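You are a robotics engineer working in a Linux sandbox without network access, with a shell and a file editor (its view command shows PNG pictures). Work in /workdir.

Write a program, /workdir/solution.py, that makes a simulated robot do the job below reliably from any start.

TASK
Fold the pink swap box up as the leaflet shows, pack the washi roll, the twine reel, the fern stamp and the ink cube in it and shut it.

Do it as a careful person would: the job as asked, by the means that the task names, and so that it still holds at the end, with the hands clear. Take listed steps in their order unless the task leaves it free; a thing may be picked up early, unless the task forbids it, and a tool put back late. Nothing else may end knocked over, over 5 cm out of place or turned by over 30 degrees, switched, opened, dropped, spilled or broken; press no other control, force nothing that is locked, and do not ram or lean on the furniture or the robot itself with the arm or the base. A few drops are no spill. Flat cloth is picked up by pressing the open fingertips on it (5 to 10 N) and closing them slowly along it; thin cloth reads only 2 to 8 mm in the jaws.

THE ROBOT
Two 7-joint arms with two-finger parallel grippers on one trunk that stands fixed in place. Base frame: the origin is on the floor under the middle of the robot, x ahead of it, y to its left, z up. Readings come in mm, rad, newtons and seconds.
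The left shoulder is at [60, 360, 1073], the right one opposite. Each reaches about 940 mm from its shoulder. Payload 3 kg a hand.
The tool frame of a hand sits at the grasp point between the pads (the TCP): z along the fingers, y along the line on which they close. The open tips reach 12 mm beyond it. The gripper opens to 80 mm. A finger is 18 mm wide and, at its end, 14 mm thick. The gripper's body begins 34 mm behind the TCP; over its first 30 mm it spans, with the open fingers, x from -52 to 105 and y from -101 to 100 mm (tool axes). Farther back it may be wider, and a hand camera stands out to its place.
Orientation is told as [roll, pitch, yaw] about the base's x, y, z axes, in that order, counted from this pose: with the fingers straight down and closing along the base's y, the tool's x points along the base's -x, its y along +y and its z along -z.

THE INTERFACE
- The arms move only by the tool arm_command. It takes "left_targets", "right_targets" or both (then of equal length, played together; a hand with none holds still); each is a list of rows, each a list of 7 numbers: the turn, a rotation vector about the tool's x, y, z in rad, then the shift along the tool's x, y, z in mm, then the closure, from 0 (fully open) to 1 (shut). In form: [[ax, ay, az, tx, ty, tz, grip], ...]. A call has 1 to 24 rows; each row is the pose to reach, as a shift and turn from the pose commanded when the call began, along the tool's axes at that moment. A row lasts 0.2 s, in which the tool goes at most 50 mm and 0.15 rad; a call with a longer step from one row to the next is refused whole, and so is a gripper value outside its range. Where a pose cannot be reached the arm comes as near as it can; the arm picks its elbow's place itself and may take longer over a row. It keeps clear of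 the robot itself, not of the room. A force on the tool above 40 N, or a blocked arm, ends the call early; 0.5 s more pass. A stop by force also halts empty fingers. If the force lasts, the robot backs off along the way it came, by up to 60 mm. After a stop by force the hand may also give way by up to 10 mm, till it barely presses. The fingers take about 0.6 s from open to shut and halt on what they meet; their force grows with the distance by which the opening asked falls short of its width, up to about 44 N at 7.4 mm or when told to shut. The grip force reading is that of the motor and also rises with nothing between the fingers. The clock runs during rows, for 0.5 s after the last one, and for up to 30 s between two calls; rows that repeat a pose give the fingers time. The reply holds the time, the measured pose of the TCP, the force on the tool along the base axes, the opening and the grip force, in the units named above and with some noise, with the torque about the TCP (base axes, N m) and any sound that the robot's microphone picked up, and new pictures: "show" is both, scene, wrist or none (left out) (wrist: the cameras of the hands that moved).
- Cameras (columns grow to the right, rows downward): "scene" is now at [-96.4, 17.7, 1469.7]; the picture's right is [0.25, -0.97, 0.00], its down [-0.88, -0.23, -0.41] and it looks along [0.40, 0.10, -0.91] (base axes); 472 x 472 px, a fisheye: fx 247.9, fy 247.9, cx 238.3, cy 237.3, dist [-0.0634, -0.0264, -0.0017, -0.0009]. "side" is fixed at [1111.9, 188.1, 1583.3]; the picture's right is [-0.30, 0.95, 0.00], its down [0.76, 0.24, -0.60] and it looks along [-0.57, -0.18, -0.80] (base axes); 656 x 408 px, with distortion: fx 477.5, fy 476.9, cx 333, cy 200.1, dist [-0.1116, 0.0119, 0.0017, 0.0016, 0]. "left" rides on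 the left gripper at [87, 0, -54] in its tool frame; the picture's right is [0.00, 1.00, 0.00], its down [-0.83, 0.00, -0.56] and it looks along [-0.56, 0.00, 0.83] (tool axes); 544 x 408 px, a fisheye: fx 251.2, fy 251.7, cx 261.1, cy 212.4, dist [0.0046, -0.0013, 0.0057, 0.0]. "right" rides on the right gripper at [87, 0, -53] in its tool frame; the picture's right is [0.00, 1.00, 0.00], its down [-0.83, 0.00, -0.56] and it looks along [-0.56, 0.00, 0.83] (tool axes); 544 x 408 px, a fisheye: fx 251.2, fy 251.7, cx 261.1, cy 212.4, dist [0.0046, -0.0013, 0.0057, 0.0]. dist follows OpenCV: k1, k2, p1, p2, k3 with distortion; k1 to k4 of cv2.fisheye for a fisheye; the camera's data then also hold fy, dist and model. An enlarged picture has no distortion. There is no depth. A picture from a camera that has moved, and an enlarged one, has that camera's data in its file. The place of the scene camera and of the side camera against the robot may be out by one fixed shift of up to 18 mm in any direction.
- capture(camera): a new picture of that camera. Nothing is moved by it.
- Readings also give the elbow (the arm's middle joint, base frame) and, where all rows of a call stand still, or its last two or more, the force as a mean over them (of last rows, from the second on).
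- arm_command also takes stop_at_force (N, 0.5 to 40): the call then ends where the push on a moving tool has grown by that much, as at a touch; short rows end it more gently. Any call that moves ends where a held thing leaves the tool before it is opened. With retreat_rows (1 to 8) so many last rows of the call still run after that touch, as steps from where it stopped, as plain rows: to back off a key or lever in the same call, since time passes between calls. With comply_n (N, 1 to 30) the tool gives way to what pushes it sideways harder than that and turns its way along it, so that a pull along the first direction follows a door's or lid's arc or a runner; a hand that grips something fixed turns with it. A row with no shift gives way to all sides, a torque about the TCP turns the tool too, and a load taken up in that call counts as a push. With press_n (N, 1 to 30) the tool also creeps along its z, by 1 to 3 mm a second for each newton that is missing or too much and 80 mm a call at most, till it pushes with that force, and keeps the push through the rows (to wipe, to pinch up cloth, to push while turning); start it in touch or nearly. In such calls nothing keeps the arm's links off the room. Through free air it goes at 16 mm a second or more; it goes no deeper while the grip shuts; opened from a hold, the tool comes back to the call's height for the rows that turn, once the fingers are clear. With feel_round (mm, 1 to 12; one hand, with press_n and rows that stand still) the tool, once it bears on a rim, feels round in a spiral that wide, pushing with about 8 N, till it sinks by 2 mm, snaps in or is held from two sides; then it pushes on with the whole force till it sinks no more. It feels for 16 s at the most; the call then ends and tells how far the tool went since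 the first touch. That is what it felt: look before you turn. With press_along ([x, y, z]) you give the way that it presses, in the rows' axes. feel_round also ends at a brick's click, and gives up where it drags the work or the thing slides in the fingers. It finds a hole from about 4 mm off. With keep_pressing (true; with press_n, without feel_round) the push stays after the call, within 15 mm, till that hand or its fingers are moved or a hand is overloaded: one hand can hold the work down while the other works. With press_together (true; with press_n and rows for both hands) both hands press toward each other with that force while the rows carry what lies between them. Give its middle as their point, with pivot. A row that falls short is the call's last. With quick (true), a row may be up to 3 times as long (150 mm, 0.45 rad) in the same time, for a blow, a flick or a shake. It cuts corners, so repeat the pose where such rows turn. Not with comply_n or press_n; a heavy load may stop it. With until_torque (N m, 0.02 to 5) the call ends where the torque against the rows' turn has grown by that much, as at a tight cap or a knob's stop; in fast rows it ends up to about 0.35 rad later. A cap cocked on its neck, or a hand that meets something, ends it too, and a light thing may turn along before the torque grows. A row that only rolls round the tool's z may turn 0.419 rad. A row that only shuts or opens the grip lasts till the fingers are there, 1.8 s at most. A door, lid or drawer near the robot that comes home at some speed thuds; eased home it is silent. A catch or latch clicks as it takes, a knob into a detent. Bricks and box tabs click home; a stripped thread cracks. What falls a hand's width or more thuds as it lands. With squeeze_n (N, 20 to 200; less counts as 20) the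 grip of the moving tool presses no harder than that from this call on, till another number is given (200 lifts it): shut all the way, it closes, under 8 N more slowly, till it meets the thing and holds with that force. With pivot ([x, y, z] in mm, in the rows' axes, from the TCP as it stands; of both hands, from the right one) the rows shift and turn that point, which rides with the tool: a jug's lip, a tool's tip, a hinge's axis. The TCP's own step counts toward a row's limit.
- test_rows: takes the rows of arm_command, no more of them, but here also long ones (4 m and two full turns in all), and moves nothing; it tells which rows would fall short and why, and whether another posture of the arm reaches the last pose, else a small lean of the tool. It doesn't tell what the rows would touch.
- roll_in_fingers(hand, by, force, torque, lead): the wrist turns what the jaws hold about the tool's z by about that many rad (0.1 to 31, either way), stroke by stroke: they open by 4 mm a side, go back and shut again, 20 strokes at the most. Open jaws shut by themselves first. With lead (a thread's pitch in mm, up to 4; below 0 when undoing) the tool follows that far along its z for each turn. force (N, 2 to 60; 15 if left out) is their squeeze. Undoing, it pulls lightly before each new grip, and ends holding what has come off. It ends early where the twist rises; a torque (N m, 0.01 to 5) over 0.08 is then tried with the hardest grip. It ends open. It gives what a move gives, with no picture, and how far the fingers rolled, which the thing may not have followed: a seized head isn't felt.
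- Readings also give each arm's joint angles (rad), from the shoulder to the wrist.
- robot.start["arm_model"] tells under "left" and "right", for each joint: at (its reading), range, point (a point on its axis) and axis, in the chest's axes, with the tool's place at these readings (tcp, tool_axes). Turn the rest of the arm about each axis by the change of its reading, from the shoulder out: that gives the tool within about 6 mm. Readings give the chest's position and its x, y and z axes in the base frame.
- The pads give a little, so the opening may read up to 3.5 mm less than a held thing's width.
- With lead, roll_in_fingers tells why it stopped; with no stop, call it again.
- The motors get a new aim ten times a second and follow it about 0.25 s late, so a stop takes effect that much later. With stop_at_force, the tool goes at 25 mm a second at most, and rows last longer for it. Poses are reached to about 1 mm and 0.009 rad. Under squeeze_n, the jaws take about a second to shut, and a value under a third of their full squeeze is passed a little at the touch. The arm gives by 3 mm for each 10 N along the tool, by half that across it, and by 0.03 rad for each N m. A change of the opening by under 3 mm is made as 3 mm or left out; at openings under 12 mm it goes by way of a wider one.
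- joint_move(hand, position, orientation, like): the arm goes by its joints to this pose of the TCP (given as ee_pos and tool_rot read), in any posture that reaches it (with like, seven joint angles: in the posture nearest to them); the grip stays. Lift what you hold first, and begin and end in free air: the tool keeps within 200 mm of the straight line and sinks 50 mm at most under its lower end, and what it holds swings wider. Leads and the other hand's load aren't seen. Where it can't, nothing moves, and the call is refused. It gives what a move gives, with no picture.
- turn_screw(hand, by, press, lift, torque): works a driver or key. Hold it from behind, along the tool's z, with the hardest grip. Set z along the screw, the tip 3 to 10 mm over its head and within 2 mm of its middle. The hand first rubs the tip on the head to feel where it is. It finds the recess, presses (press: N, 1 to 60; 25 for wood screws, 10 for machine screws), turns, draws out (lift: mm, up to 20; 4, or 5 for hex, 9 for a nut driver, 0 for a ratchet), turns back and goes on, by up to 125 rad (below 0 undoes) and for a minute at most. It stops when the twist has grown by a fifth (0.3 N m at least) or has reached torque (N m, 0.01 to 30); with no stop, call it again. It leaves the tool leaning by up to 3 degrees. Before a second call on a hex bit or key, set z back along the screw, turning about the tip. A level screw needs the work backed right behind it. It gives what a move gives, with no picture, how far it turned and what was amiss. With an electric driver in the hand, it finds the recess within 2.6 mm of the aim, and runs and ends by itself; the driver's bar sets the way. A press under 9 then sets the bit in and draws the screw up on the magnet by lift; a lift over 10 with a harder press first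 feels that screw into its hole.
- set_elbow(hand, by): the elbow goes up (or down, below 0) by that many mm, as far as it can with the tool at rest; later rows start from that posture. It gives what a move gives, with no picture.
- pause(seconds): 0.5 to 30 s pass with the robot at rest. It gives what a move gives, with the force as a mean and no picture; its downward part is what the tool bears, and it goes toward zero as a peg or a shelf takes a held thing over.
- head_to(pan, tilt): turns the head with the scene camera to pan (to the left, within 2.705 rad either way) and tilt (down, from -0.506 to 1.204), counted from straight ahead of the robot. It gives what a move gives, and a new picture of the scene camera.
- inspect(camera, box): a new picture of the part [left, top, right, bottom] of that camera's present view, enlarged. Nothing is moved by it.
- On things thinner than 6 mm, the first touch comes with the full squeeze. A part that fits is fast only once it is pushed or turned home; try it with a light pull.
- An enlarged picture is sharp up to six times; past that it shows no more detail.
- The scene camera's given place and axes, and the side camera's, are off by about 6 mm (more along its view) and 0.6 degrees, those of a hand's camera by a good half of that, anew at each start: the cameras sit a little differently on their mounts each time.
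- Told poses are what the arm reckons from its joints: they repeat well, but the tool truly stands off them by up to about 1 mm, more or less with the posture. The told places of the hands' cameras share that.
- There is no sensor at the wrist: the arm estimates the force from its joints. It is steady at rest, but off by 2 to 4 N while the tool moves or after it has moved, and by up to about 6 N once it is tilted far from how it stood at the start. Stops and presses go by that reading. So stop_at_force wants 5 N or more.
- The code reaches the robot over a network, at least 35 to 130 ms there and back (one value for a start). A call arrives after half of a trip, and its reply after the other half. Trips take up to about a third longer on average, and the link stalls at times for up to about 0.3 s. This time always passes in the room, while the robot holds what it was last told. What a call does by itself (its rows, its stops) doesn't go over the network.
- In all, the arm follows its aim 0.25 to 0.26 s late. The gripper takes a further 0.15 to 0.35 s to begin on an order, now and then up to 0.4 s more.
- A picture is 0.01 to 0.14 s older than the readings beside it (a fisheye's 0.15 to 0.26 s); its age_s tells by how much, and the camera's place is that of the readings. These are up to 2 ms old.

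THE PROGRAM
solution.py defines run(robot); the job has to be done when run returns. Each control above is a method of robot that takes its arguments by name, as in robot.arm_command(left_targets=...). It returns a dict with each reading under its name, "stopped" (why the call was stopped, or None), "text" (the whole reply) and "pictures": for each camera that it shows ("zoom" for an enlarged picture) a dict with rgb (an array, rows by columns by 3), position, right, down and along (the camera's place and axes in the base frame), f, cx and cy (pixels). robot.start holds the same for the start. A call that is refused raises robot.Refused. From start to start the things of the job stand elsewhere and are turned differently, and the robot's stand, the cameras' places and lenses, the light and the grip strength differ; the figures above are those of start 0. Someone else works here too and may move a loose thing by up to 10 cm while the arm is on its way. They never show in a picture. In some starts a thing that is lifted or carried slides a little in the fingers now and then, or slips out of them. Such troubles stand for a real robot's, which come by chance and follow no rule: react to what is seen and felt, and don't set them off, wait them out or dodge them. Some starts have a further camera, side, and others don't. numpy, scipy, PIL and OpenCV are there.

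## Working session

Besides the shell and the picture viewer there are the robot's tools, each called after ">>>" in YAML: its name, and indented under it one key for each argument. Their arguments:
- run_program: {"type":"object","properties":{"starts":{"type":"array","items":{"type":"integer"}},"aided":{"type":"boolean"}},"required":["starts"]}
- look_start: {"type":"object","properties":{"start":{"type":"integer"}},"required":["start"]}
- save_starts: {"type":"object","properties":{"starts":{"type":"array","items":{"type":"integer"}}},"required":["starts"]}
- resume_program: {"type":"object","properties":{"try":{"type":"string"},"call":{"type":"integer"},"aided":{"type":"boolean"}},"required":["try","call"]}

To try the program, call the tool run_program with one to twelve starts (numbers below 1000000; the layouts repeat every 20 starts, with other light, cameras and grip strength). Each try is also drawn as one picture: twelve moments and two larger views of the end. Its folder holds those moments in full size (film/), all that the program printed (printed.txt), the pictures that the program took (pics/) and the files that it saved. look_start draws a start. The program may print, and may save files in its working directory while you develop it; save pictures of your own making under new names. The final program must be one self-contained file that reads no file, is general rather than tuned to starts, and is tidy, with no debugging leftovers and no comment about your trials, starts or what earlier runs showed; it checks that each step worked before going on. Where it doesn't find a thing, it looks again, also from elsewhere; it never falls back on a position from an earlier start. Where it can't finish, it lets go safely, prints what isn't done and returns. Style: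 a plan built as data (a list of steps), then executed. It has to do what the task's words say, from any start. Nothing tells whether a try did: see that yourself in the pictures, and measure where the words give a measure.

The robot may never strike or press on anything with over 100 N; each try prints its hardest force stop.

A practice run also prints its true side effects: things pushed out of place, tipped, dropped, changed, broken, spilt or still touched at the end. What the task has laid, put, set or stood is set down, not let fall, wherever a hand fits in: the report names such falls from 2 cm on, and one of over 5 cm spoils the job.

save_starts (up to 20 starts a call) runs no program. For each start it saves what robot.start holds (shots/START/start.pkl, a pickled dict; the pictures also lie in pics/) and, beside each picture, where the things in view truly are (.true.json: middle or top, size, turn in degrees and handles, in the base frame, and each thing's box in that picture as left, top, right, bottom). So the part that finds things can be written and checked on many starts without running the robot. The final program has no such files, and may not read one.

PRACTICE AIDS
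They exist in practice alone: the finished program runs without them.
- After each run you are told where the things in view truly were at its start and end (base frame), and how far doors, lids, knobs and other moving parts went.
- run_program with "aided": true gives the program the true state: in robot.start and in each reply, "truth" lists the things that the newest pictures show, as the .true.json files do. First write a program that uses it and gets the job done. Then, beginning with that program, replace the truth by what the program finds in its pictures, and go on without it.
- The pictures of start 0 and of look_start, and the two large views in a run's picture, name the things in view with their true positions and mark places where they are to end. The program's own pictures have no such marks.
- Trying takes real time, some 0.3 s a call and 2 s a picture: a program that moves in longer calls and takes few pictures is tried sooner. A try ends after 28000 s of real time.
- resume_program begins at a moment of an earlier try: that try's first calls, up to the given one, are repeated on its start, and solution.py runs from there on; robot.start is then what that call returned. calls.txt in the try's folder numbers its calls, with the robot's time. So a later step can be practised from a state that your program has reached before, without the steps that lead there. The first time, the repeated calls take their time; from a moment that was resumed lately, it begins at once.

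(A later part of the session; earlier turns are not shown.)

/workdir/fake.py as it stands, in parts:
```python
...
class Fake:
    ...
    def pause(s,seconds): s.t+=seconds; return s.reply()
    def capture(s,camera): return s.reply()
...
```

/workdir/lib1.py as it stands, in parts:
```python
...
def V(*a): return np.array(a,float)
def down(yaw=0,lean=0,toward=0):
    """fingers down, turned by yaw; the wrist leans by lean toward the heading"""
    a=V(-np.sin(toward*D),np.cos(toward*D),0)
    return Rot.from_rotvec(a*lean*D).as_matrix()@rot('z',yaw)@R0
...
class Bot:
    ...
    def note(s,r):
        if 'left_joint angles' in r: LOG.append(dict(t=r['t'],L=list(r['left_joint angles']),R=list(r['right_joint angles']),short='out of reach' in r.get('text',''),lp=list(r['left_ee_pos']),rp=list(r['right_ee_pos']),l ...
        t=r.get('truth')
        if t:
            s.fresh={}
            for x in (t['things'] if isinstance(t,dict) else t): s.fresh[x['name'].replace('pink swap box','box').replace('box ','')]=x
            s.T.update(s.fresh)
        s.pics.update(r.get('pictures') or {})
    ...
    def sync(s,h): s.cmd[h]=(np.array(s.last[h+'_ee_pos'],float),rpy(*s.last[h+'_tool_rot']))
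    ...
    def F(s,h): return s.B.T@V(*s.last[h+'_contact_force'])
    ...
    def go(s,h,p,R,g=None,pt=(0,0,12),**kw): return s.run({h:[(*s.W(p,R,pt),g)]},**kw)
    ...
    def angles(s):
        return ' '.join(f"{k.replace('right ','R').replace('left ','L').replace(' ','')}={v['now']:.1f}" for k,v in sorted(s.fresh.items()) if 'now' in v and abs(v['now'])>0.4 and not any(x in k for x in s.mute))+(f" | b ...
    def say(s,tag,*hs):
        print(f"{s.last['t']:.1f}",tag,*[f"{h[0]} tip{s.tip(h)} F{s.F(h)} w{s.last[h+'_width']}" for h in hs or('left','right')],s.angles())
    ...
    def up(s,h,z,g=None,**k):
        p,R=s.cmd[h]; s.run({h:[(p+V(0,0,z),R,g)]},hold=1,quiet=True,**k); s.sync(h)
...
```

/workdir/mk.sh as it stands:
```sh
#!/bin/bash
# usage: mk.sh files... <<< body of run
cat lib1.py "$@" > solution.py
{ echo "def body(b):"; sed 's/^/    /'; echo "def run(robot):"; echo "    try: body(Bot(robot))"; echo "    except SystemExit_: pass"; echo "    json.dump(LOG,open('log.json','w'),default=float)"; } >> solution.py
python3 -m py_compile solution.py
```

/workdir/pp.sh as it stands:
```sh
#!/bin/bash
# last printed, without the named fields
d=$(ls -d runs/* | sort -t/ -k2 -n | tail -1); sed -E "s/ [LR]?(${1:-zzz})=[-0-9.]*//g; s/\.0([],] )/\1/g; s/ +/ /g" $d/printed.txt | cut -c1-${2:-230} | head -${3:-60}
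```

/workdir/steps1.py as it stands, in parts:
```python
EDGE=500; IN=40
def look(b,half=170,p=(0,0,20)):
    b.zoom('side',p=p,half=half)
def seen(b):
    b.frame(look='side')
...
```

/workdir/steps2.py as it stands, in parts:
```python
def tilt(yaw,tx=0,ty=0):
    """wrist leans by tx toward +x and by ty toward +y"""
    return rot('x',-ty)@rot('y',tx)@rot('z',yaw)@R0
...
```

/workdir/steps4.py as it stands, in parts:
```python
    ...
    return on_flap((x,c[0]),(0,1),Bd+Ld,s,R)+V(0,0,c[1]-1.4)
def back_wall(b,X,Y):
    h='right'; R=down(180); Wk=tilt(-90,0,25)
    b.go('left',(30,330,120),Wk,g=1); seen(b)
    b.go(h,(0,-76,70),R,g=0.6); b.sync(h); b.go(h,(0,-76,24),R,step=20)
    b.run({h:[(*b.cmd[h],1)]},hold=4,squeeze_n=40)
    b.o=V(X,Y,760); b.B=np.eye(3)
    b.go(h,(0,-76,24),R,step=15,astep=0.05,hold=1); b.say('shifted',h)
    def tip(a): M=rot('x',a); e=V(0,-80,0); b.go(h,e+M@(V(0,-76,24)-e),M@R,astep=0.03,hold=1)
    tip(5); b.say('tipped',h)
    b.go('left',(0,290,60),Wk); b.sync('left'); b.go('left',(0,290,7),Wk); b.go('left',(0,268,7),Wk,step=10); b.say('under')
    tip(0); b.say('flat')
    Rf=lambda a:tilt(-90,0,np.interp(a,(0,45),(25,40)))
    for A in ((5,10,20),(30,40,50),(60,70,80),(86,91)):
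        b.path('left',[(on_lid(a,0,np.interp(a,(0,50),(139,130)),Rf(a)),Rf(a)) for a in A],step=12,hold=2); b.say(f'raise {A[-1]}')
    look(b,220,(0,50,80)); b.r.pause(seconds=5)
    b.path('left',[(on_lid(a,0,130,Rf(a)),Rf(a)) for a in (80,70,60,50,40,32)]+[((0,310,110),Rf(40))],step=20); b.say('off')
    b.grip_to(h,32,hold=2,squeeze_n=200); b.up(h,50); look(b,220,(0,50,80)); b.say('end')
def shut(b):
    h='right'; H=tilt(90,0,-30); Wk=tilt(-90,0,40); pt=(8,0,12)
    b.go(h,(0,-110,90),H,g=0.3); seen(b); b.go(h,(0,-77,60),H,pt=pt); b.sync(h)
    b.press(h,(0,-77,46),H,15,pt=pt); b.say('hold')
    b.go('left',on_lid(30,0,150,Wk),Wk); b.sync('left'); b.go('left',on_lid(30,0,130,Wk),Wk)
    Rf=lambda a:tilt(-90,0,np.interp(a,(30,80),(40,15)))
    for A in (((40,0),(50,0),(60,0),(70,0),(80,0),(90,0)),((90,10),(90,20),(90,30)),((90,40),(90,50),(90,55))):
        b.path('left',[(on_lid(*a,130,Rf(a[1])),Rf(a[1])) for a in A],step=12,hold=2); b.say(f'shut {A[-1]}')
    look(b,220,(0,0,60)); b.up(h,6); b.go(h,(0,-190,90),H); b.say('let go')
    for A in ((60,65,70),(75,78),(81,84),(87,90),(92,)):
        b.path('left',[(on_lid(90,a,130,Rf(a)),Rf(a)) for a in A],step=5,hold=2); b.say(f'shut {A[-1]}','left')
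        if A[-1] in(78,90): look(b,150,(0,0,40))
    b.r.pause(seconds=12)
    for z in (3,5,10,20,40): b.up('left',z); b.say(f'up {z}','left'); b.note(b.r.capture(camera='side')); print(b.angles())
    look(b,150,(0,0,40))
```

View /workdir/my/sheet.png

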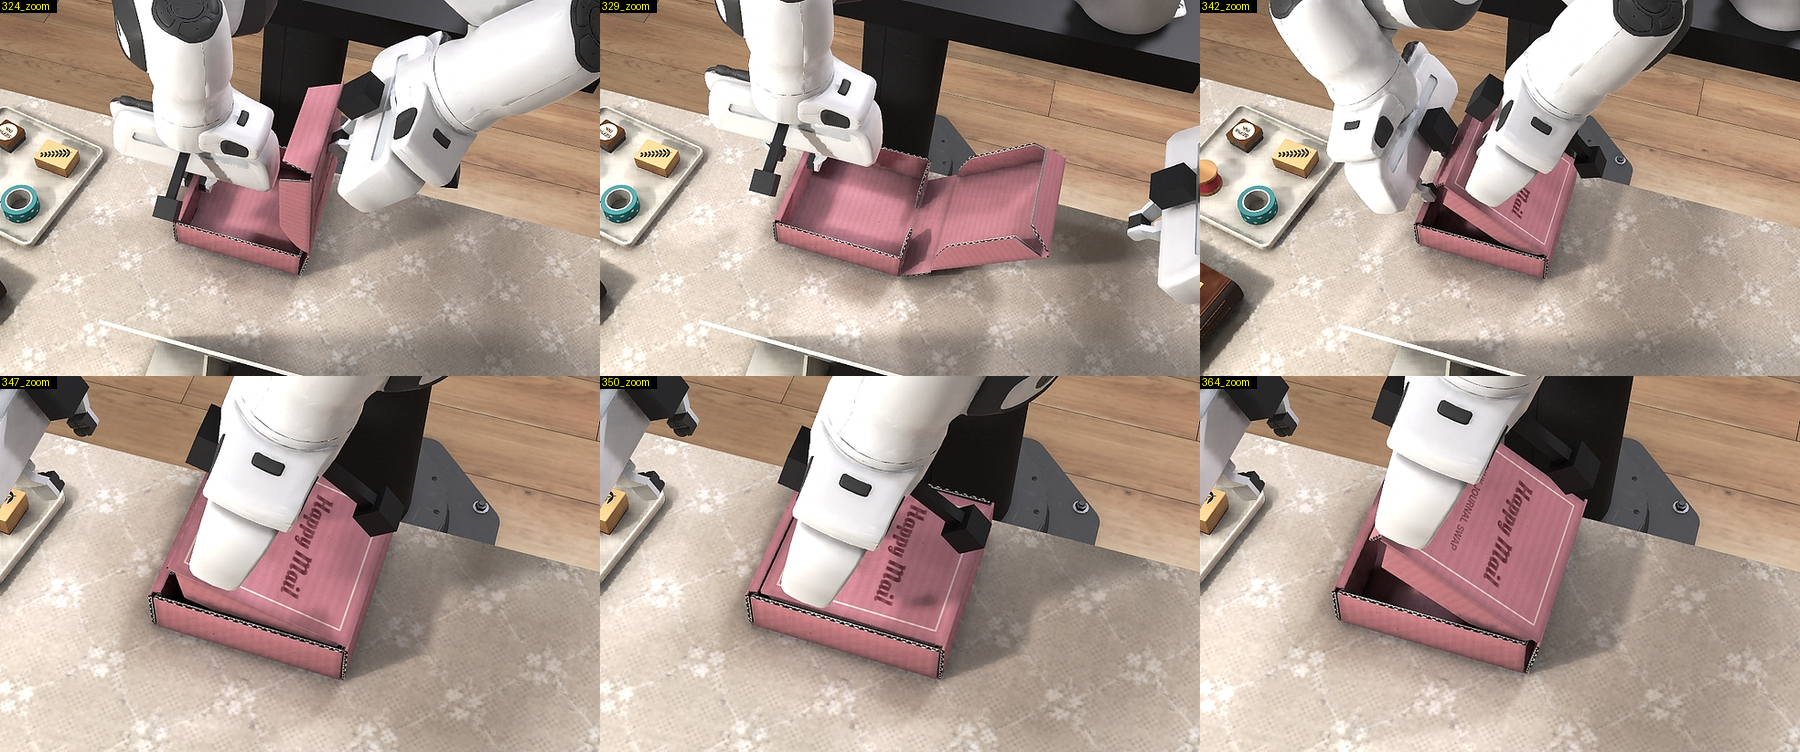

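```bash
cd /workdir; grep -n "522\.\|512\.\|513\.\|510\." runs/035_start0/calls.txt; ./mk.sh steps1.py steps2.py steps3.py steps4.py <<'E'
b.mute=('inner','front'); seen(b); h='left'; b.say('start',h)
R=tilt(-90,0,15); p=b.tip(h)
for i in range(9):
    p=p-V(0,0,2.5); b.go(h,p,R,hold=2,quiet=True); b.note(b.r.capture(camera='side')); b.say('press',h)
    if b.F(h)[2]>20: break
look(b,150,(0,0,40)); b.sync(h)
for z in (5,10,20,40): b.up('left',z); b.note(b.r.capture(camera='side')); b.say(f'up {z}','left')
E
```

```text
288:288 510.6 s arm_command
289:289 510.7 s inspect
291:291 513.0 s arm_command
298:298 522.6 s arm_command
```

>>> resume_program:
  try: "runs/035_start0"
  call: 298
  aided: true

```text
start 0: the program ran to its end; ended at 533 s after 20 calls; force stops 0; side effects: swap box lid is still touched; picture: runs/036_start0/film.png
truly, at the start (base frame, mm): pink swap box middle [646.0, 144.0, 761.0], turned -1.0 degrees; washi roll middle [679.0, -223.0, 774.0], turned -100.0 degrees; pink swap box inside top [646.0, 146.0, 763.0], turned -1.0 degrees; twine reel middle [665.0, -301.0, 779.0], turned -100.0 degrees; fern stamp middle [601.0, -209.0, 775.0], turned -96.0 degrees; ink cube middle [587.0, -287.0, 774.0], turned -105.0 degrees; pink swap box back wall middle [647.0, 245.0, 761.0], turned to -0.0 degrees (shut 90.0, open 0.0); box leaflet middle [855.0, 217.0, 883.0], turned -89.0 degrees; pink swap box right side middle [742.0, 143.0, 761.0], turned to 0.0 degrees (shut 90.0, open 0.0); pink swap box left side middle [551.0, 145.0, 761.0], turned to 0.0 degrees (shut 90.0, open 0.0); pink swap box right back ear middle [743.0, 243.0, 761.0], turned to 0.0 degrees (shut 90.0, open 0.0); pink swap box left back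 ear middle [552.0, 245.0, 761.0], turned to 0.0 degrees (shut 90.0, open 0.0); pink swap box front wall middle [645.0, 43.0, 761.0], turned to -0.0 degrees (shut 90.0, open 0.0); pink swap box lid middle [648.0, 340.0, 761.0], turned to 0.0 degrees (shut 90.0, open 0.0); pink swap box wall top middle [645.0, 19.0, 761.0], turned to 0.0 degrees (shut 90.0, open 0.0); pink swap box right lid wing middle [734.0, 342.0, 761.0], turned to 0.0 degrees (shut 90.0, open 0.0)
truly, at the end (base frame, mm): pink swap box middle [589.0, 30.0, 761.0], turned -1.0 degrees; washi roll middle [679.0, -223.0, 774.0], turned -100.0 degrees; pink swap box inside top [589.0, 31.0, 763.0], turned -1.0 degrees; twine reel middle [665.0, -301.0, 779.0], turned -100.0 degrees; fern stamp middle [601.0, -209.0, 775.0], turned -96.0 degrees; ink cube middle [587.0, -287.0, 774.0], turned -105.0 degrees; pink swap box lid flap middle [588.0, -24.0, 857.0], turned to 96.0 degrees (shut 90.0, open 0.0); pink swap box lid middle [589.0, 48.0, 838.0], turned to 69.2 degrees (shut 90.0, open 0.0); pink swap box wall top middle [588.0, -46.0, 805.0], turned to 79.4 degrees (shut 90.0, open 0.0); pink swap box right lid wing middle [657.0, 37.0, 825.0], turned to 96.0 degrees (shut 90.0, open 0.0); pink swap box left lid wing middle [522.0, 39.0, 825.0], turned to 98.6 degrees (shut 90.0, open 0.0); pink swap box inner wall middle [588.0, -43.0, 785.0], turned to 99.5 degrees (shut 90.0, open 0.0); pink swap box front wall middle [588.0, -50.0, 783.0], turned to 89.4 degrees (shut 90.0, open 0.0); pink swap box right side middle [663.0, 28.0, 783.0], turned to 89.4 degrees (shut 90.0, open 0.0); pink swap box left side middle [515.0, 31.0, 783.0], turned to 89.4 degrees (shut 90.0, open 0.0); pink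 swap box back wall middle [590.0, 111.0, 783.0], turned to 83.3 degrees (shut 90.0, open 0.0)
truly, parts that move: pink swap box back wall turns from 90 (shut) to 0 (open) degrees: -0 at the start, -0 to 83.3 on the way, 83.3 at the end; pink swap box right side turns from 90 (shut) to 0 (open) degrees: 0 at the start, 0 to 89.4 on the way, 89.4 at the end; pink swap box left side turns from 90 (shut) to 0 (open) degrees: 0 at the start, 0 to 89.4 on the way, 89.4 at the end; pink swap box right back ear turns from 90 (shut) to 0 (open) degrees: 0 at the start, 0 to 87.8 on the way, 87.8 at the end; pink swap box left back ear turns from 90 (shut) to 0 (open) degrees: 0 at the start, 0 to 92 on the way, 91.9 at the end; pink swap box front wall turns from 90 (shut) to 0 (open) degrees: -0 at the start, -0 to 90.5 on the way, 89.4 at the end; pink swap box lid turns from 90 (shut) to 0 (open) degrees: 0 at the start, -0.3 to 92.1 on the way, 69.2 at the end; pink swap box wall top turns from 90 (shut) to 0 (open) degrees: 0 at the start, 0 to 80.3 on the way, 79.4 at the end
522.6 start l tip[  0.8 -37.1  45.1] F[0.3 0.4 0.6] w0.0 Llidwing=98.7 Lside=89.3 lid=91.3 lidflap=96.0 Rlidwing=96.0 Rside=89.2 walltop=79.4 | box [590.0, 37.0, 761.0] -1.0 tilt 0
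523.9 press l tip[  0.7 -36.9  43.6] F[ 0.3 -1.7  1.6] w0.0 Llidwing=98.7 Lside=89.4 lid=92.1 lidflap=96.0 Rlidwing=96.0 Rside=89.4 walltop=79.4 | box [590.0, 38.0, 761.0] -1.0 tilt 0
525.1 press l tip[  0.7 -36.8  43.5] F[-1.  -0.6  5.6] w0.0 Llidwing=98.7 Lside=89.4 lid=92.1 lidflap=96.0 Rlidwing=96.0 Rside=89.4 walltop=79.4 | box [590.0, 38.0, 761.0] -1.0 tilt 0
526.4 press l tip[  0.7 -36.9  43.3] F[-3.1  0.8 11.7] w0.0 Llidwing=98.7 Lside=89.4 lid=92.0 lidflap=96.2 Rlidwing=96.0 Rside=89.4 walltop=79.4 | box [590.0, 38.0, 761.0] -1.0 tilt 0
527.6 press l tip[  0.8 -37.   43.2] F[-4.7  1.8 16. ] w0.0 Llidwing=98.7 Lside=89.4 lid=92.0 lidflap=96.4 Rlidwing=96.0 Rside=89.4 walltop=79.4 | box [590.0, 38.0, 761.0] -1.0 tilt 0
528.9 press l tip[  0.9 -37.   43.1] F[-7.2  3.3 22.5] w0.0 Llidwing=98.7 Lside=89.4 lid=92.0 lidflap=96.7 Rlidwing=96.0 Rside=89.4 walltop=79.4 | box [590.0, 37.0, 761.0] -1.0 tilt 0
530.0 up 5 l tip[  0.9 -37.   43.3] F[-3.5  1.3 12.6] w0.0 Llidwing=98.7 Lside=89.4 lid=92.1 lidflap=96.8 Rlidwing=96.0 Rside=89.4 walltop=79.4 | box [590.0, 37.0, 761.0] -1.0 tilt 0
531.0 up 10 l tip[  0.8 -37.   47.2] F[ 0.5  0.2 -1.7] w0.0 Llidwing=98.7 Lside=89.4 lid=90.6 lidflap=96.0 Rlidwing=96.0 Rside=89.4 walltop=79.4 | box [590.0, 37.0, 761.0] -1.0 tilt 0
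532.0 up 20 l tip[  0.2 -36.9  67.8] F[-0.3 -0.4 -0.7] w0.0 Llidwing=98.7 Lside=89.4 lid=83.6 lidflap=96.0 Rlidwing=96.0 Rside=89.4 walltop=79.4 | box [589.0, 34.0, 761.0] -1.0 tilt 0
533.1 up 40 l tip[  1.3 -37.3 107.9] F[ 0.5  0.4 -0.4] w0.0 Llidwing=98.6 Lside=89.4 lid=69.2 lidflap=96.0 Rlidwing=96.0 Rside=89.4 walltop=79.4 | box [589.0, 30.0, 761.0] -1.0 tilt 0
```

```bash
cd /workdir; cat >> steps4.py <<'E'
def uncrease(b,c,u,R,angles,h='left'):
    U=V(*u,0)
    def at(a): return V(*c,1.4)+26*(U*np.cos(a*D)+V(0,0,np.sin(a*D)))-U*(9+1.4/np.sin(a*D))
    b.go(h,at(90)-14*U+V(0,0,50),R,g=1); b.sync(h); b.go(h,at(90)-14*U,R)
    for a in angles:
        b.go(h,at(a),R,step=3,hold=3); b.note(b.r.capture(camera='side')); b.say(f'out {a}',h)
        b.go(h,at(90)-10*U,R,step=5); b.note(b.r.capture(camera='side')); b.say('rest',h)
    b.up(h,60)
E
python3 - <<'E'
s=open('/workdir/steps4.py').read()
s=s.replace("    b.r.pause(seconds=12)\n    for z in (3,5,10,20,40): b.up('left',z); b.say(f'up {z}','left'); b.note(b.r.capture(camera='side')); print(b.angles())","    b.go('left',b.tip('left')-V(0,0,6),Rf(90),hold=3,quiet=True); b.say('press','left'); b.sync('left')\n    for z in (8,20,60): b.up('left',z); b.note(b.r.capture(camera='side')); b.say(f'up {z}','left')")
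s=s.replace("def back_wall(b,X,Y):\n    h='right'; R=down(180); Wk=tilt(-90,0,25)\n","def back_wall(b,X,Y,extra=None):\n    h='right'; R=down(180); Wk=tilt(-90,0,25)\n").replace("    def tip(a): M","    if extra: extra(); b.go('left',(30,330,120),Wk)\n    def tip(a): M")
open('/workdir/steps4.py','w').write(s)
E
./mk.sh steps1.py steps2.py steps3.py steps4.py <<'E'
b.mute=('inner','front','ear','top','side'); seen(b); back_wall(b,EDGE+90,60,lambda:uncrease(b,(0,268),(0,1),down(-90),(88,80,72))); shut(b)
E
```

```text
(no output)
```

>>> resume_program:
  try: "runs/034_start0"
  call: 255
  aided: true

```text
start 0: the program ran to its end; ended at 544 s after 67 calls; force stops 0; side effects: swap box lid is still touched; picture: runs/037_start0/film.png
truly, at the start (base frame, mm): pink swap box middle [646.0, 144.0, 761.0], turned -1.0 degrees; washi roll middle [679.0, -223.0, 774.0], turned -100.0 degrees; pink swap box inside top [646.0, 146.0, 763.0], turned -1.0 degrees; twine reel middle [665.0, -301.0, 779.0], turned -100.0 degrees; fern stamp middle [601.0, -209.0, 775.0], turned -96.0 degrees; ink cube middle [587.0, -287.0, 774.0], turned -105.0 degrees; pink swap box back wall middle [647.0, 245.0, 761.0], turned to -0.0 degrees (shut 90.0, open 0.0); box leaflet middle [855.0, 217.0, 883.0], turned -89.0 degrees; pink swap box right side middle [742.0, 143.0, 761.0], turned to 0.0 degrees (shut 90.0, open 0.0); pink swap box left side middle [551.0, 145.0, 761.0], turned to 0.0 degrees (shut 90.0, open 0.0); pink swap box right back ear middle [743.0, 243.0, 761.0], turned to 0.0 degrees (shut 90.0, open 0.0); pink swap box left back ear middle [552.0, 245.0, 761.0], turned to 0.0 degrees (shut 90.0, open 0.0); pink swap box front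 wall middle [645.0, 43.0, 761.0], turned to -0.0 degrees (shut 90.0, open 0.0); pink swap box lid middle [648.0, 340.0, 761.0], turned to 0.0 degrees (shut 90.0, open 0.0); pink swap box wall top middle [645.0, 19.0, 761.0], turned to 0.0 degrees (shut 90.0, open 0.0); pink swap box right lid wing middle [734.0, 342.0, 761.0], turned to 0.0 degrees (shut 90.0, open 0.0)
truly, at the end (base frame, mm): pink swap box middle [587.0, 20.0, 761.0], turned -1.0 degrees; washi roll middle [679.0, -223.0, 774.0], turned -100.0 degrees; twine reel middle [665.0, -301.0, 779.0], turned -100.0 degrees; fern stamp middle [601.0, -209.0, 775.0], turned -96.0 degrees; ink cube middle [587.0, -287.0, 774.0], turned -105.0 degrees; pink swap box lid flap middle [587.0, -26.0, 897.0], turned to 30.9 degrees (shut 90.0, open 0.0); pink swap box lid middle [588.0, 49.0, 850.0], turned to 62.7 degrees (shut 90.0, open 0.0); pink swap box wall top middle [586.0, -56.0, 805.0], turned to 79.7 degrees (shut 90.0, open 0.0); pink swap box right lid wing middle [656.0, 35.0, 838.0], turned to 96.0 degrees (shut 90.0, open 0.0); pink swap box left lid wing middle [521.0, 38.0, 839.0], turned to 98.6 degrees (shut 90.0, open 0.0); pink swap box front wall middle [586.0, -60.0, 783.0], turned to 89.4 degrees (shut 90.0, open 0.0); pink swap box inner wall middle [586.0, -52.0, 784.0], turned to 99.2 degrees (shut 90.0, open 0.0); pink swap box right side middle [662.0, 19.0, 783.0], turned to 88.9 degrees (shut 90.0, open 0.0); pink swap box left side middle [513.0, 21.0, 783.0], turned to 88.8 degrees (shut 90.0, open 0.0); pink swap box back wall middle [589.0, 103.0, 783.0], turned to 79.1 degrees (shut 90.0, open 0.0); pink swap box right back ear middle [639.0, 95.0, 783.0], turned to 88.6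 degrees (shut 90.0, open 0.0)
truly, parts that move: pink swap box back wall turns from 90 (shut) to 0 (open) degrees: -0 at the start, -0 to 90.6 on the way, 79.1 at the end; pink swap box right side turns from 90 (shut) to 0 (open) degrees: 0 at the start, 0 to 88.9 on the way, 88.9 at the end; pink swap box left side turns from 90 (shut) to 0 (open) degrees: 0 at the start, 0 to 88.8 on the way, 88.8 at the end; pink swap box right back ear turns from 90 (shut) to 0 (open) degrees: 0 at the start, 0 to 88.6 on the way, 88.6 at the end; pink swap box left back ear turns from 90 (shut) to 0 (open) degrees: 0 at the start, 0 to 92 on the way, 92 at the end; pink swap box front wall turns from 90 (shut) to 0 (open) degrees: -0 at the start, -0 to 90.6 on the way, 89.4 at the end; pink swap box lid turns from 90 (shut) to 0 (open) degrees: 0 at the start, -0.3 to 88 on the way, 62.7 at the end; pink swap box wall top turns from 90 (shut) to 0 (open) degrees: 0 at the start, 0 to 80.4 on the way, 79.7 at the end
lidwing=98.7 lidflap=82.5 | box [591.0, 59.0, 761.0] -1.0 tilt 0
517.5 hold l tip[ -5.5 311.  110.9] F[ 0.3  1.4 -1.4] w0.0 r tip[  0.4 -70.   50.3] F[-3.1 -2.7 13.4] w54.7 lidflap=82.5 | box [591.0, 59.0, 761.0] -1.0 tilt 0
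523.8 shut (90, 0) l tip[ -1.3  86.4 169.2] F[ 1.   0.3 -1.6] w0.0 r tip[  0.5 -70.   50.3] F[-3.4 -2.5 15.1] w54.4 Llidwing=98.7 lid=7.0 lidflap=82.5 Rlidwing=96.0 | box [591.0, 59.0, 762.0] -1.0 tilt 0
525.9 shut (90, 30) l tip[ -1.3  21.8 153.5] F[ 0.4  2.1 -1.4] w0.0 r tip[  0.7 -70.2  50.3] F[-3.3 -3.  15.3] w54.4 Llidwing=98.7 lid=28.9 lidflap=82.5 Rlidwing=96.0 | box [591.0, 59.0, 763.0] -1.0 tilt 1
   OFF left 10.7
527.9 shut (90, 55) l tip[  1.1 -12.9 124.8] F[-3.1 19.3 15.7] w0.0 r tip[  2.5 -77.8  47. ] F[ -5.7 -20.8  15.3] w54.4 Llidwing=98.7 lid=50.4 lidflap=68.1 Rlidwing=96.0 | box [594.0, 57.0, 761.0] -1.0 tilt 0
   OFF right 11.3
530.1 let go l tip[ -1.  -20.6 118.1] F[ 0.9  0.2 -1.9] w0.0 r tip[  -2.3 -179.7   92.8] F[-0.9  0.2 -0.6] w54.4 Llidwing=98.7 lid=53.0 lidflap=77.9 Rlidwing=96.0 | box [591.0, 54.0, 761.0] -2.0 tilt 0
532.9 shut 70 l tip[ -1.5 -43.   91.9] F[ 1.2  0.4 -0.8] w0.0 Llidwing=98.7 lid=66.4 lidflap=78.0 Rlidwing=96.0 | box [590.0, 43.0, 761.0] -2.0 tilt 0
534.9 shut 78 l tip[ -1.3 -52.5  75.6] F[ 0.9  0.3 -0.2] w0.0 Llidwing=98.7 lid=74.8 lidflap=78.0 Rlidwing=96.0 | box [590.0, 38.0, 761.0] -2.0 tilt 0
536.7 shut 84 l tip[ -1.4 -58.3  63.7] F[1.  0.  1.1] w0.0 Llidwing=98.7 lid=81.3 lidflap=62.6 Rlidwing=96.0 | box [590.0, 35.0, 761.0] -2.0 tilt 0
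   OFF left 4.1
538.5 shut 90 l tip[ -1.3 -59.3  52.3] F[-1.1 -0.   6.3] w0.0 Llidwing=98.7 lid=87.4 lidflap=15.9 Rlidwing=96.0 | box [590.0, 35.0, 761.0] -2.0 tilt 0
   OFF left 7.7
539.7 shut 92 l tip[ -1.2 -59.1  51.4] F[-4.3  1.3 14.2] w0.0 Llidwing=98.7 lid=87.9 lidflap=4.4 Rlidwing=96.0 | box [590.0, 35.0, 761.0] -2.0 tilt 0
541.1 press l tip[ -1.2 -59.1  51.3] F[-1.   0.5  9.8] w0.0 Llidwing=98.7 lid=88.0 lidflap=1.4 Rlidwing=96.0 | box [590.0, 35.0, 761.0] -2.0 tilt 0
542.0 up 8 l tip[ -2.3 -59.1  53.7] F[ 0.7 -0.2 -0.3] w0.0 backwall=90.6 Llidwing=98.7 lid=86.7 lidflap=24.2 Rlidwing=96.0 | box [589.0, 35.0, 761.0] -2.0 tilt 0
543.1 up 20 l tip[ -2.5 -59.1  73.8] F[ 2.4  0.5 -1.5] w0.0 backwall=86.5 Llidwing=98.7 lid=79.7 lidflap=30.8 Rlidwing=96.0 | box [589.0, 29.0, 761.0] -2.0 tilt 0
544.3 up 60 l tip[ -2.4 -59.8 134.7] F[ 1.7 -0.7 -0.2] w0.0 backwall=79.1 Llidwing=98.7 lid=62.7 lidflap=30.9 Rlidwing=96.0 | box [587.0, 20.0, 761.0] -1.0 tilt 0
```

```bash
cd /workdir; ./pp.sh zzz 170 8
```

```text
463.5 shifted r tip[ 0.5 -77.2 24. ] F[-3.6 1.5 -1.6] w9.4 Llidwing=98.7 lidflap=96.1 | box [591, 59, 762] -1.0 tilt 0
468.9 out 88 l tip[ 0.6 258.8 27.7] F[ 0.2 0. -0.3] w0.0 Llidwing=98.7 lidflap=90.2 Rlidwing=96.0 | box [591, 59, 762] -1.0 tilt 0
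470.1 rest l tip[ 0.6 247.2 27.4] F[ 0.3 -0.1 -1.2] w0.0 Llidwing=98.7 lidflap=90.2 Rlidwing=96.0 | box [591, 59, 762] -1.0 tilt 0
472.4 out 80 l tip[ 0. 261.7 27.6] F[ 0.6 -1.1 -0.8] w0.0 Llidwing=98.7 lidflap=83.6 Rlidwing=96.0 | box [591, 59, 762] -1.0 tilt 0
473.8 rest l tip[ 0.5 247.3 27.8] F[ 1.2 -0.5 0.1] w0.0 Llidwing=98.7 lidflap=83.6 Rlidwing=96.0 | box [591, 59, 762] -1.0 tilt 0
476.4 out 72 l tip[ 0.8 265.4 26.2] F[ 0.7 -1.4 -0.5] w0.0 Llidwing=98.7 lidflap=74.9 Rlidwing=96.0 | box [591, 59, 762] -1.0 tilt 0
477.8 rest l tip[ 0.4 247.4 27.2] F[ 0.2 0.8 -0.9] w0.0 Llidwing=98.7 lidflap=77.7 Rlidwing=96.0 | box [591, 59, 762] -1.0 tilt 0
482.6 tipped r tip[ 0.8 -78.4 24. ] F[-2.1 0.3 -0.9] w9.4 lidflap=77.7 Rlidwing=96.0 | box [591, 59, 768] -1.0 tilt 5
```

```bash
cd /workdir; sed -i 's/((90,40),(90,50),(90,55))/((90,38),(90,44))/; s/for A in ((60,65,70),(75,78)/for A in ((50,55,60,65,70),(75,78)/' steps4.py; ./mk.sh steps1.py steps2.py steps3.py steps4.py <<'E'
b.mute=('inner','front','ear','top','side'); seen(b); back_wall(b,EDGE+90,60,lambda:uncrease(b,(0,268),(0,1),down(-90),(87,))); shut(b)
E
```

```text
(no output)
```

>>> resume_program:
  try: "runs/034_start0"
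  call: 255
  aided: true

```text
start 0: the program ran to its end; ended at 534 s after 50 calls; force stops 1, the hardest at 47 N; side effects: swap box lid is still touched; picture: runs/038_start0/film.png
truly, at the start (base frame, mm): pink swap box middle [646.0, 144.0, 761.0], turned -1.0 degrees; washi roll middle [679.0, -223.0, 774.0], turned -100.0 degrees; pink swap box inside top [646.0, 146.0, 763.0], turned -1.0 degrees; twine reel middle [665.0, -301.0, 779.0], turned -100.0 degrees; fern stamp middle [601.0, -209.0, 775.0], turned -96.0 degrees; ink cube middle [587.0, -287.0, 774.0], turned -105.0 degrees; pink swap box back wall middle [647.0, 245.0, 761.0], turned to -0.0 degrees (shut 90.0, open 0.0); box leaflet middle [855.0, 217.0, 883.0], turned -89.0 degrees; pink swap box right side middle [742.0, 143.0, 761.0], turned to 0.0 degrees (shut 90.0, open 0.0); pink swap box left side middle [551.0, 145.0, 761.0], turned to 0.0 degrees (shut 90.0, open 0.0); pink swap box right back ear middle [743.0, 243.0, 761.0], turned to 0.0 degrees (shut 90.0, open 0.0); pink swap box left back ear middle [552.0, 245.0, 761.0], turned to 0.0 degrees (shut 90.0, open 0.0); pink swap box front wall middle [645.0, 43.0, 761.0], turned to -0.0 degrees (shut 90.0, open 0.0); pink swap box lid middle [648.0, 340.0, 761.0], turned to 0.0 degrees (shut 90.0, open 0.0); pink swap box wall top middle [645.0, 19.0, 761.0], turned to 0.0 degrees (shut 90.0, open 0.0); pink swap box right lid wing middle [734.0, 342.0, 761.0], turned to 0.0 degrees (shut 90.0, open 0.0)
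truly, at the end (base frame, mm): pink swap box middle [589.0, 33.0, 761.0], turned -1.0 degrees; washi roll middle [679.0, -223.0, 774.0], turned -100.0 degrees; pink swap box inside top [589.0, 35.0, 763.0], turned -1.0 degrees; twine reel middle [665.0, -301.0, 779.0], turned -100.0 degrees; fern stamp middle [601.0, -209.0, 775.0], turned -96.0 degrees; ink cube middle [587.0, -287.0, 774.0], turned -105.0 degrees; pink swap box lid middle [589.0, 40.0, 822.0], turned to 75.9 degrees (shut 90.0, open 0.0); pink swap box lid flap middle [588.0, -36.0, 823.0], turned to 90.4 degrees (shut 90.0, open 0.0); pink swap box wall top middle [588.0, -43.0, 804.0], turned to 91.7 degrees (shut 90.0, open 0.0); pink swap box inner wall middle [588.0, -39.0, 783.0], turned to 87.4 degrees (shut 90.0, open 0.0); pink swap box right lid wing middle [657.0, 32.0, 807.0], turned to 96.0 degrees (shut 90.0, open 0.0); pink swap box front wall middle [588.0, -46.0, 783.0], turned to 89.3 degrees (shut 90.0, open 0.0); pink swap box left lid wing middle [522.0, 34.0, 807.0], turned to 98.6 degrees (shut 90.0, open 0.0); pink swap box right side middle [664.0, 32.0, 783.0], turned to 89.2 degrees (shut 90.0, open 0.0); pink swap box left side middle [515.0, 34.0, 783.0], turned to 89.2 degrees (shut 90.0, open 0.0); pink swap box back wall middle [591.0, 112.0, 783.0], turned to 90.3 degrees (shut 90.0, open 0.0)
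truly, parts that move: pink swap box back wall turns from 90 (shut) to 0 (open) degrees: -0 at the start, -0 to 90.6 on the way, 90.3 at the end; pink swap box right side turns from 90 (shut) to 0 (open) degrees: 0 at the start, 0 to 89.2 on the way, 89.2 at the end; pink swap box left side turns from 90 (shut) to 0 (open) degrees: 0 at the start, 0 to 89.2 on the way, 89.2 at the end; pink swap box right back ear turns from 90 (shut) to 0 (open) degrees: 0 at the start, 0 to 87.8 on the way, 87.8 at the end; pink swap box left back ear turns from 90 (shut) to 0 (open) degrees: 0 at the start, 0 to 92 on the way, 91.9 at the end; pink swap box front wall turns from 90 (shut) to 0 (open) degrees: -0 at the start, -0 to 90.6 on the way, 89.3 at the end; pink swap box lid turns from 90 (shut) to 0 (open) degrees: 0 at the start, -1.6 to 75.9 on the way, 75.9 at the end; pink swap box wall top turns from 90 (shut) to 0 (open) degrees: 0 at the start, 0 to 91.7 on the way, 91.7 at the end
aise 80 l tip[ -0.1 116.9 166.3] F[ 0.1  1.7 -1.9] w0.0 r tip[  0.7 -76.7  23.8] F[-1.3  0.4 -0.1] w9.4 Llidwing=98.7 lid=26.2 lidflap=91.3 Rlidwing=96.0 | box [591.0, 59.0, 763.0] -1.0 tilt 1
488.9 raise 91 l tip[ -0.1  83.7 169.4] F[ 0.7  1.9 -1.6] w0.0 r tip[  0.7 -76.7  23.8] F[-1.4  0.5 -0.1] w9.4 Llidwing=98.7 lid=26.1 lidflap=91.3 Rlidwing=96.0 | box [591.0, 59.0, 763.0] -1.0 tilt 1
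498.5 off l tip[  0.5 308.5 110.8] F[ 1.4 -1.  -0.9] w0.0 r tip[  0.8 -76.5  24. ] F[0.1 1.6 0.6] w9.4 lid=10.3 lidflap=91.3 | box [591.0, 59.0, 762.0] -1.0 tilt 0
501.3 end l tip[  0.3 309.6 110.7] F[-0.2 -0.4 -1.6] w0.0 r tip[  0.2 -76.7  73.8] F[-0.7 -0.3 -1.1] w32.4 lid=10.3 lidflap=91.3 | box [591.0, 59.0, 761.0] -1.0 tilt 0
510.8 hold l tip[ -5.1 310.8 111. ] F[ 0.8 -0.6 -2.1] w0.0 r tip[  0.6 -69.5  50.5] F[-4.3 -3.8 14.9] w54.4 lid=10.3 lidflap=91.3 | box [591.0, 59.0, 761.0] -1.0 tilt 0
517.3 shut (90, 0) l tip[  0.3  86.  170.6] F[ 0.6  1.9 -1.8] w0.0 r tip[  0.6 -69.6  50.5] F[-3.8 -3.9 14.6] w54.4 Llidwing=98.7 lid=20.5 lidflap=91.3 Rlidwing=96.0 | box [591.0, 59.0, 762.0] -1.0 tilt 0
519.5 shut (90, 30) l tip[  0.1  21.1 154.3] F[ 0.7  1.5 -2. ] w0.0 r tip[  0.8 -69.7  50.5] F[-3.5 -3.9 14.5] w54.4 Llidwing=98.7 lid=29.5 lidflap=91.3 Rlidwing=96.0 | box [591.0, 59.0, 762.0] -1.0 tilt 0
522.0 shut (90, 44) l tip[  0.7  -3.8 136.9] F[ 0.6  0.9 -0.2] w0.0 r tip[  1.  -69.6  50.5] F[-2.5 -3.4 14.5] w54.4 Llidwing=98.7 lid=43.2 lidflap=91.3 Rlidwing=96.0 | box [591.0, 59.0, 761.0] -1.0 tilt 0
525.1 let go l tip[  0.6  -4.  136.2] F[-0.   1.2  0. ] w0.0 r tip[  -0.8 -187.5   88.7] F[-1.  -2.2 -2. ] w54.4 backwall=90.6 Llidwing=98.7 lid=42.6 lidflap=91.3 Rlidwing=96.0 | box [591.0, 57.0, 761.0] -1.0 tilt 0
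529.1 shut 70 l tip[  0.9 -43.7  91.7] F[ 1.1  0.2 -0.1] w0.0 Llidwing=98.7 lid=66.6 lidflap=91.3 Rlidwing=96.0 | box [590.0, 43.0, 761.0] -1.0 tilt 0
531.1 shut 78 l tip[  1.3 -53.1  76.1] F[ 0.4  0.4 -0.4] w0.0 Llidwing=98.7 lid=74.6 lidflap=91.3 Rlidwing=96.0 | box [591.0, 38.0, 761.0] -1.0 tilt 0
   OFF left 12.6
532.9 shut 84 l tip[  2.8 -56.1  74. ] F[-5.3  6.9 21.6] w0.0 Llidwing=98.7 lid=75.3 lidflap=91.2 Rlidwing=96.0 | box [592.0, 35.0, 761.0] -1.0 tilt 0
534.2 ABORT stopped in row 4 (left hand): the force on the tool passed its limit at 47 N (the readings are from  l tip[  5.1 -58.1  73.7] F[-0.4  0.8  5.5] w10.1 r tip[  -0.6 -187.8   89. ] F[-2.1 -2.8 -0.8] w54.4 Llidwing=98.7 lid=75.9 lidflap=90.4 Rlidwing=96.0 | box [589.0, 33.0, 761.0] -1.0 tilt 0
```

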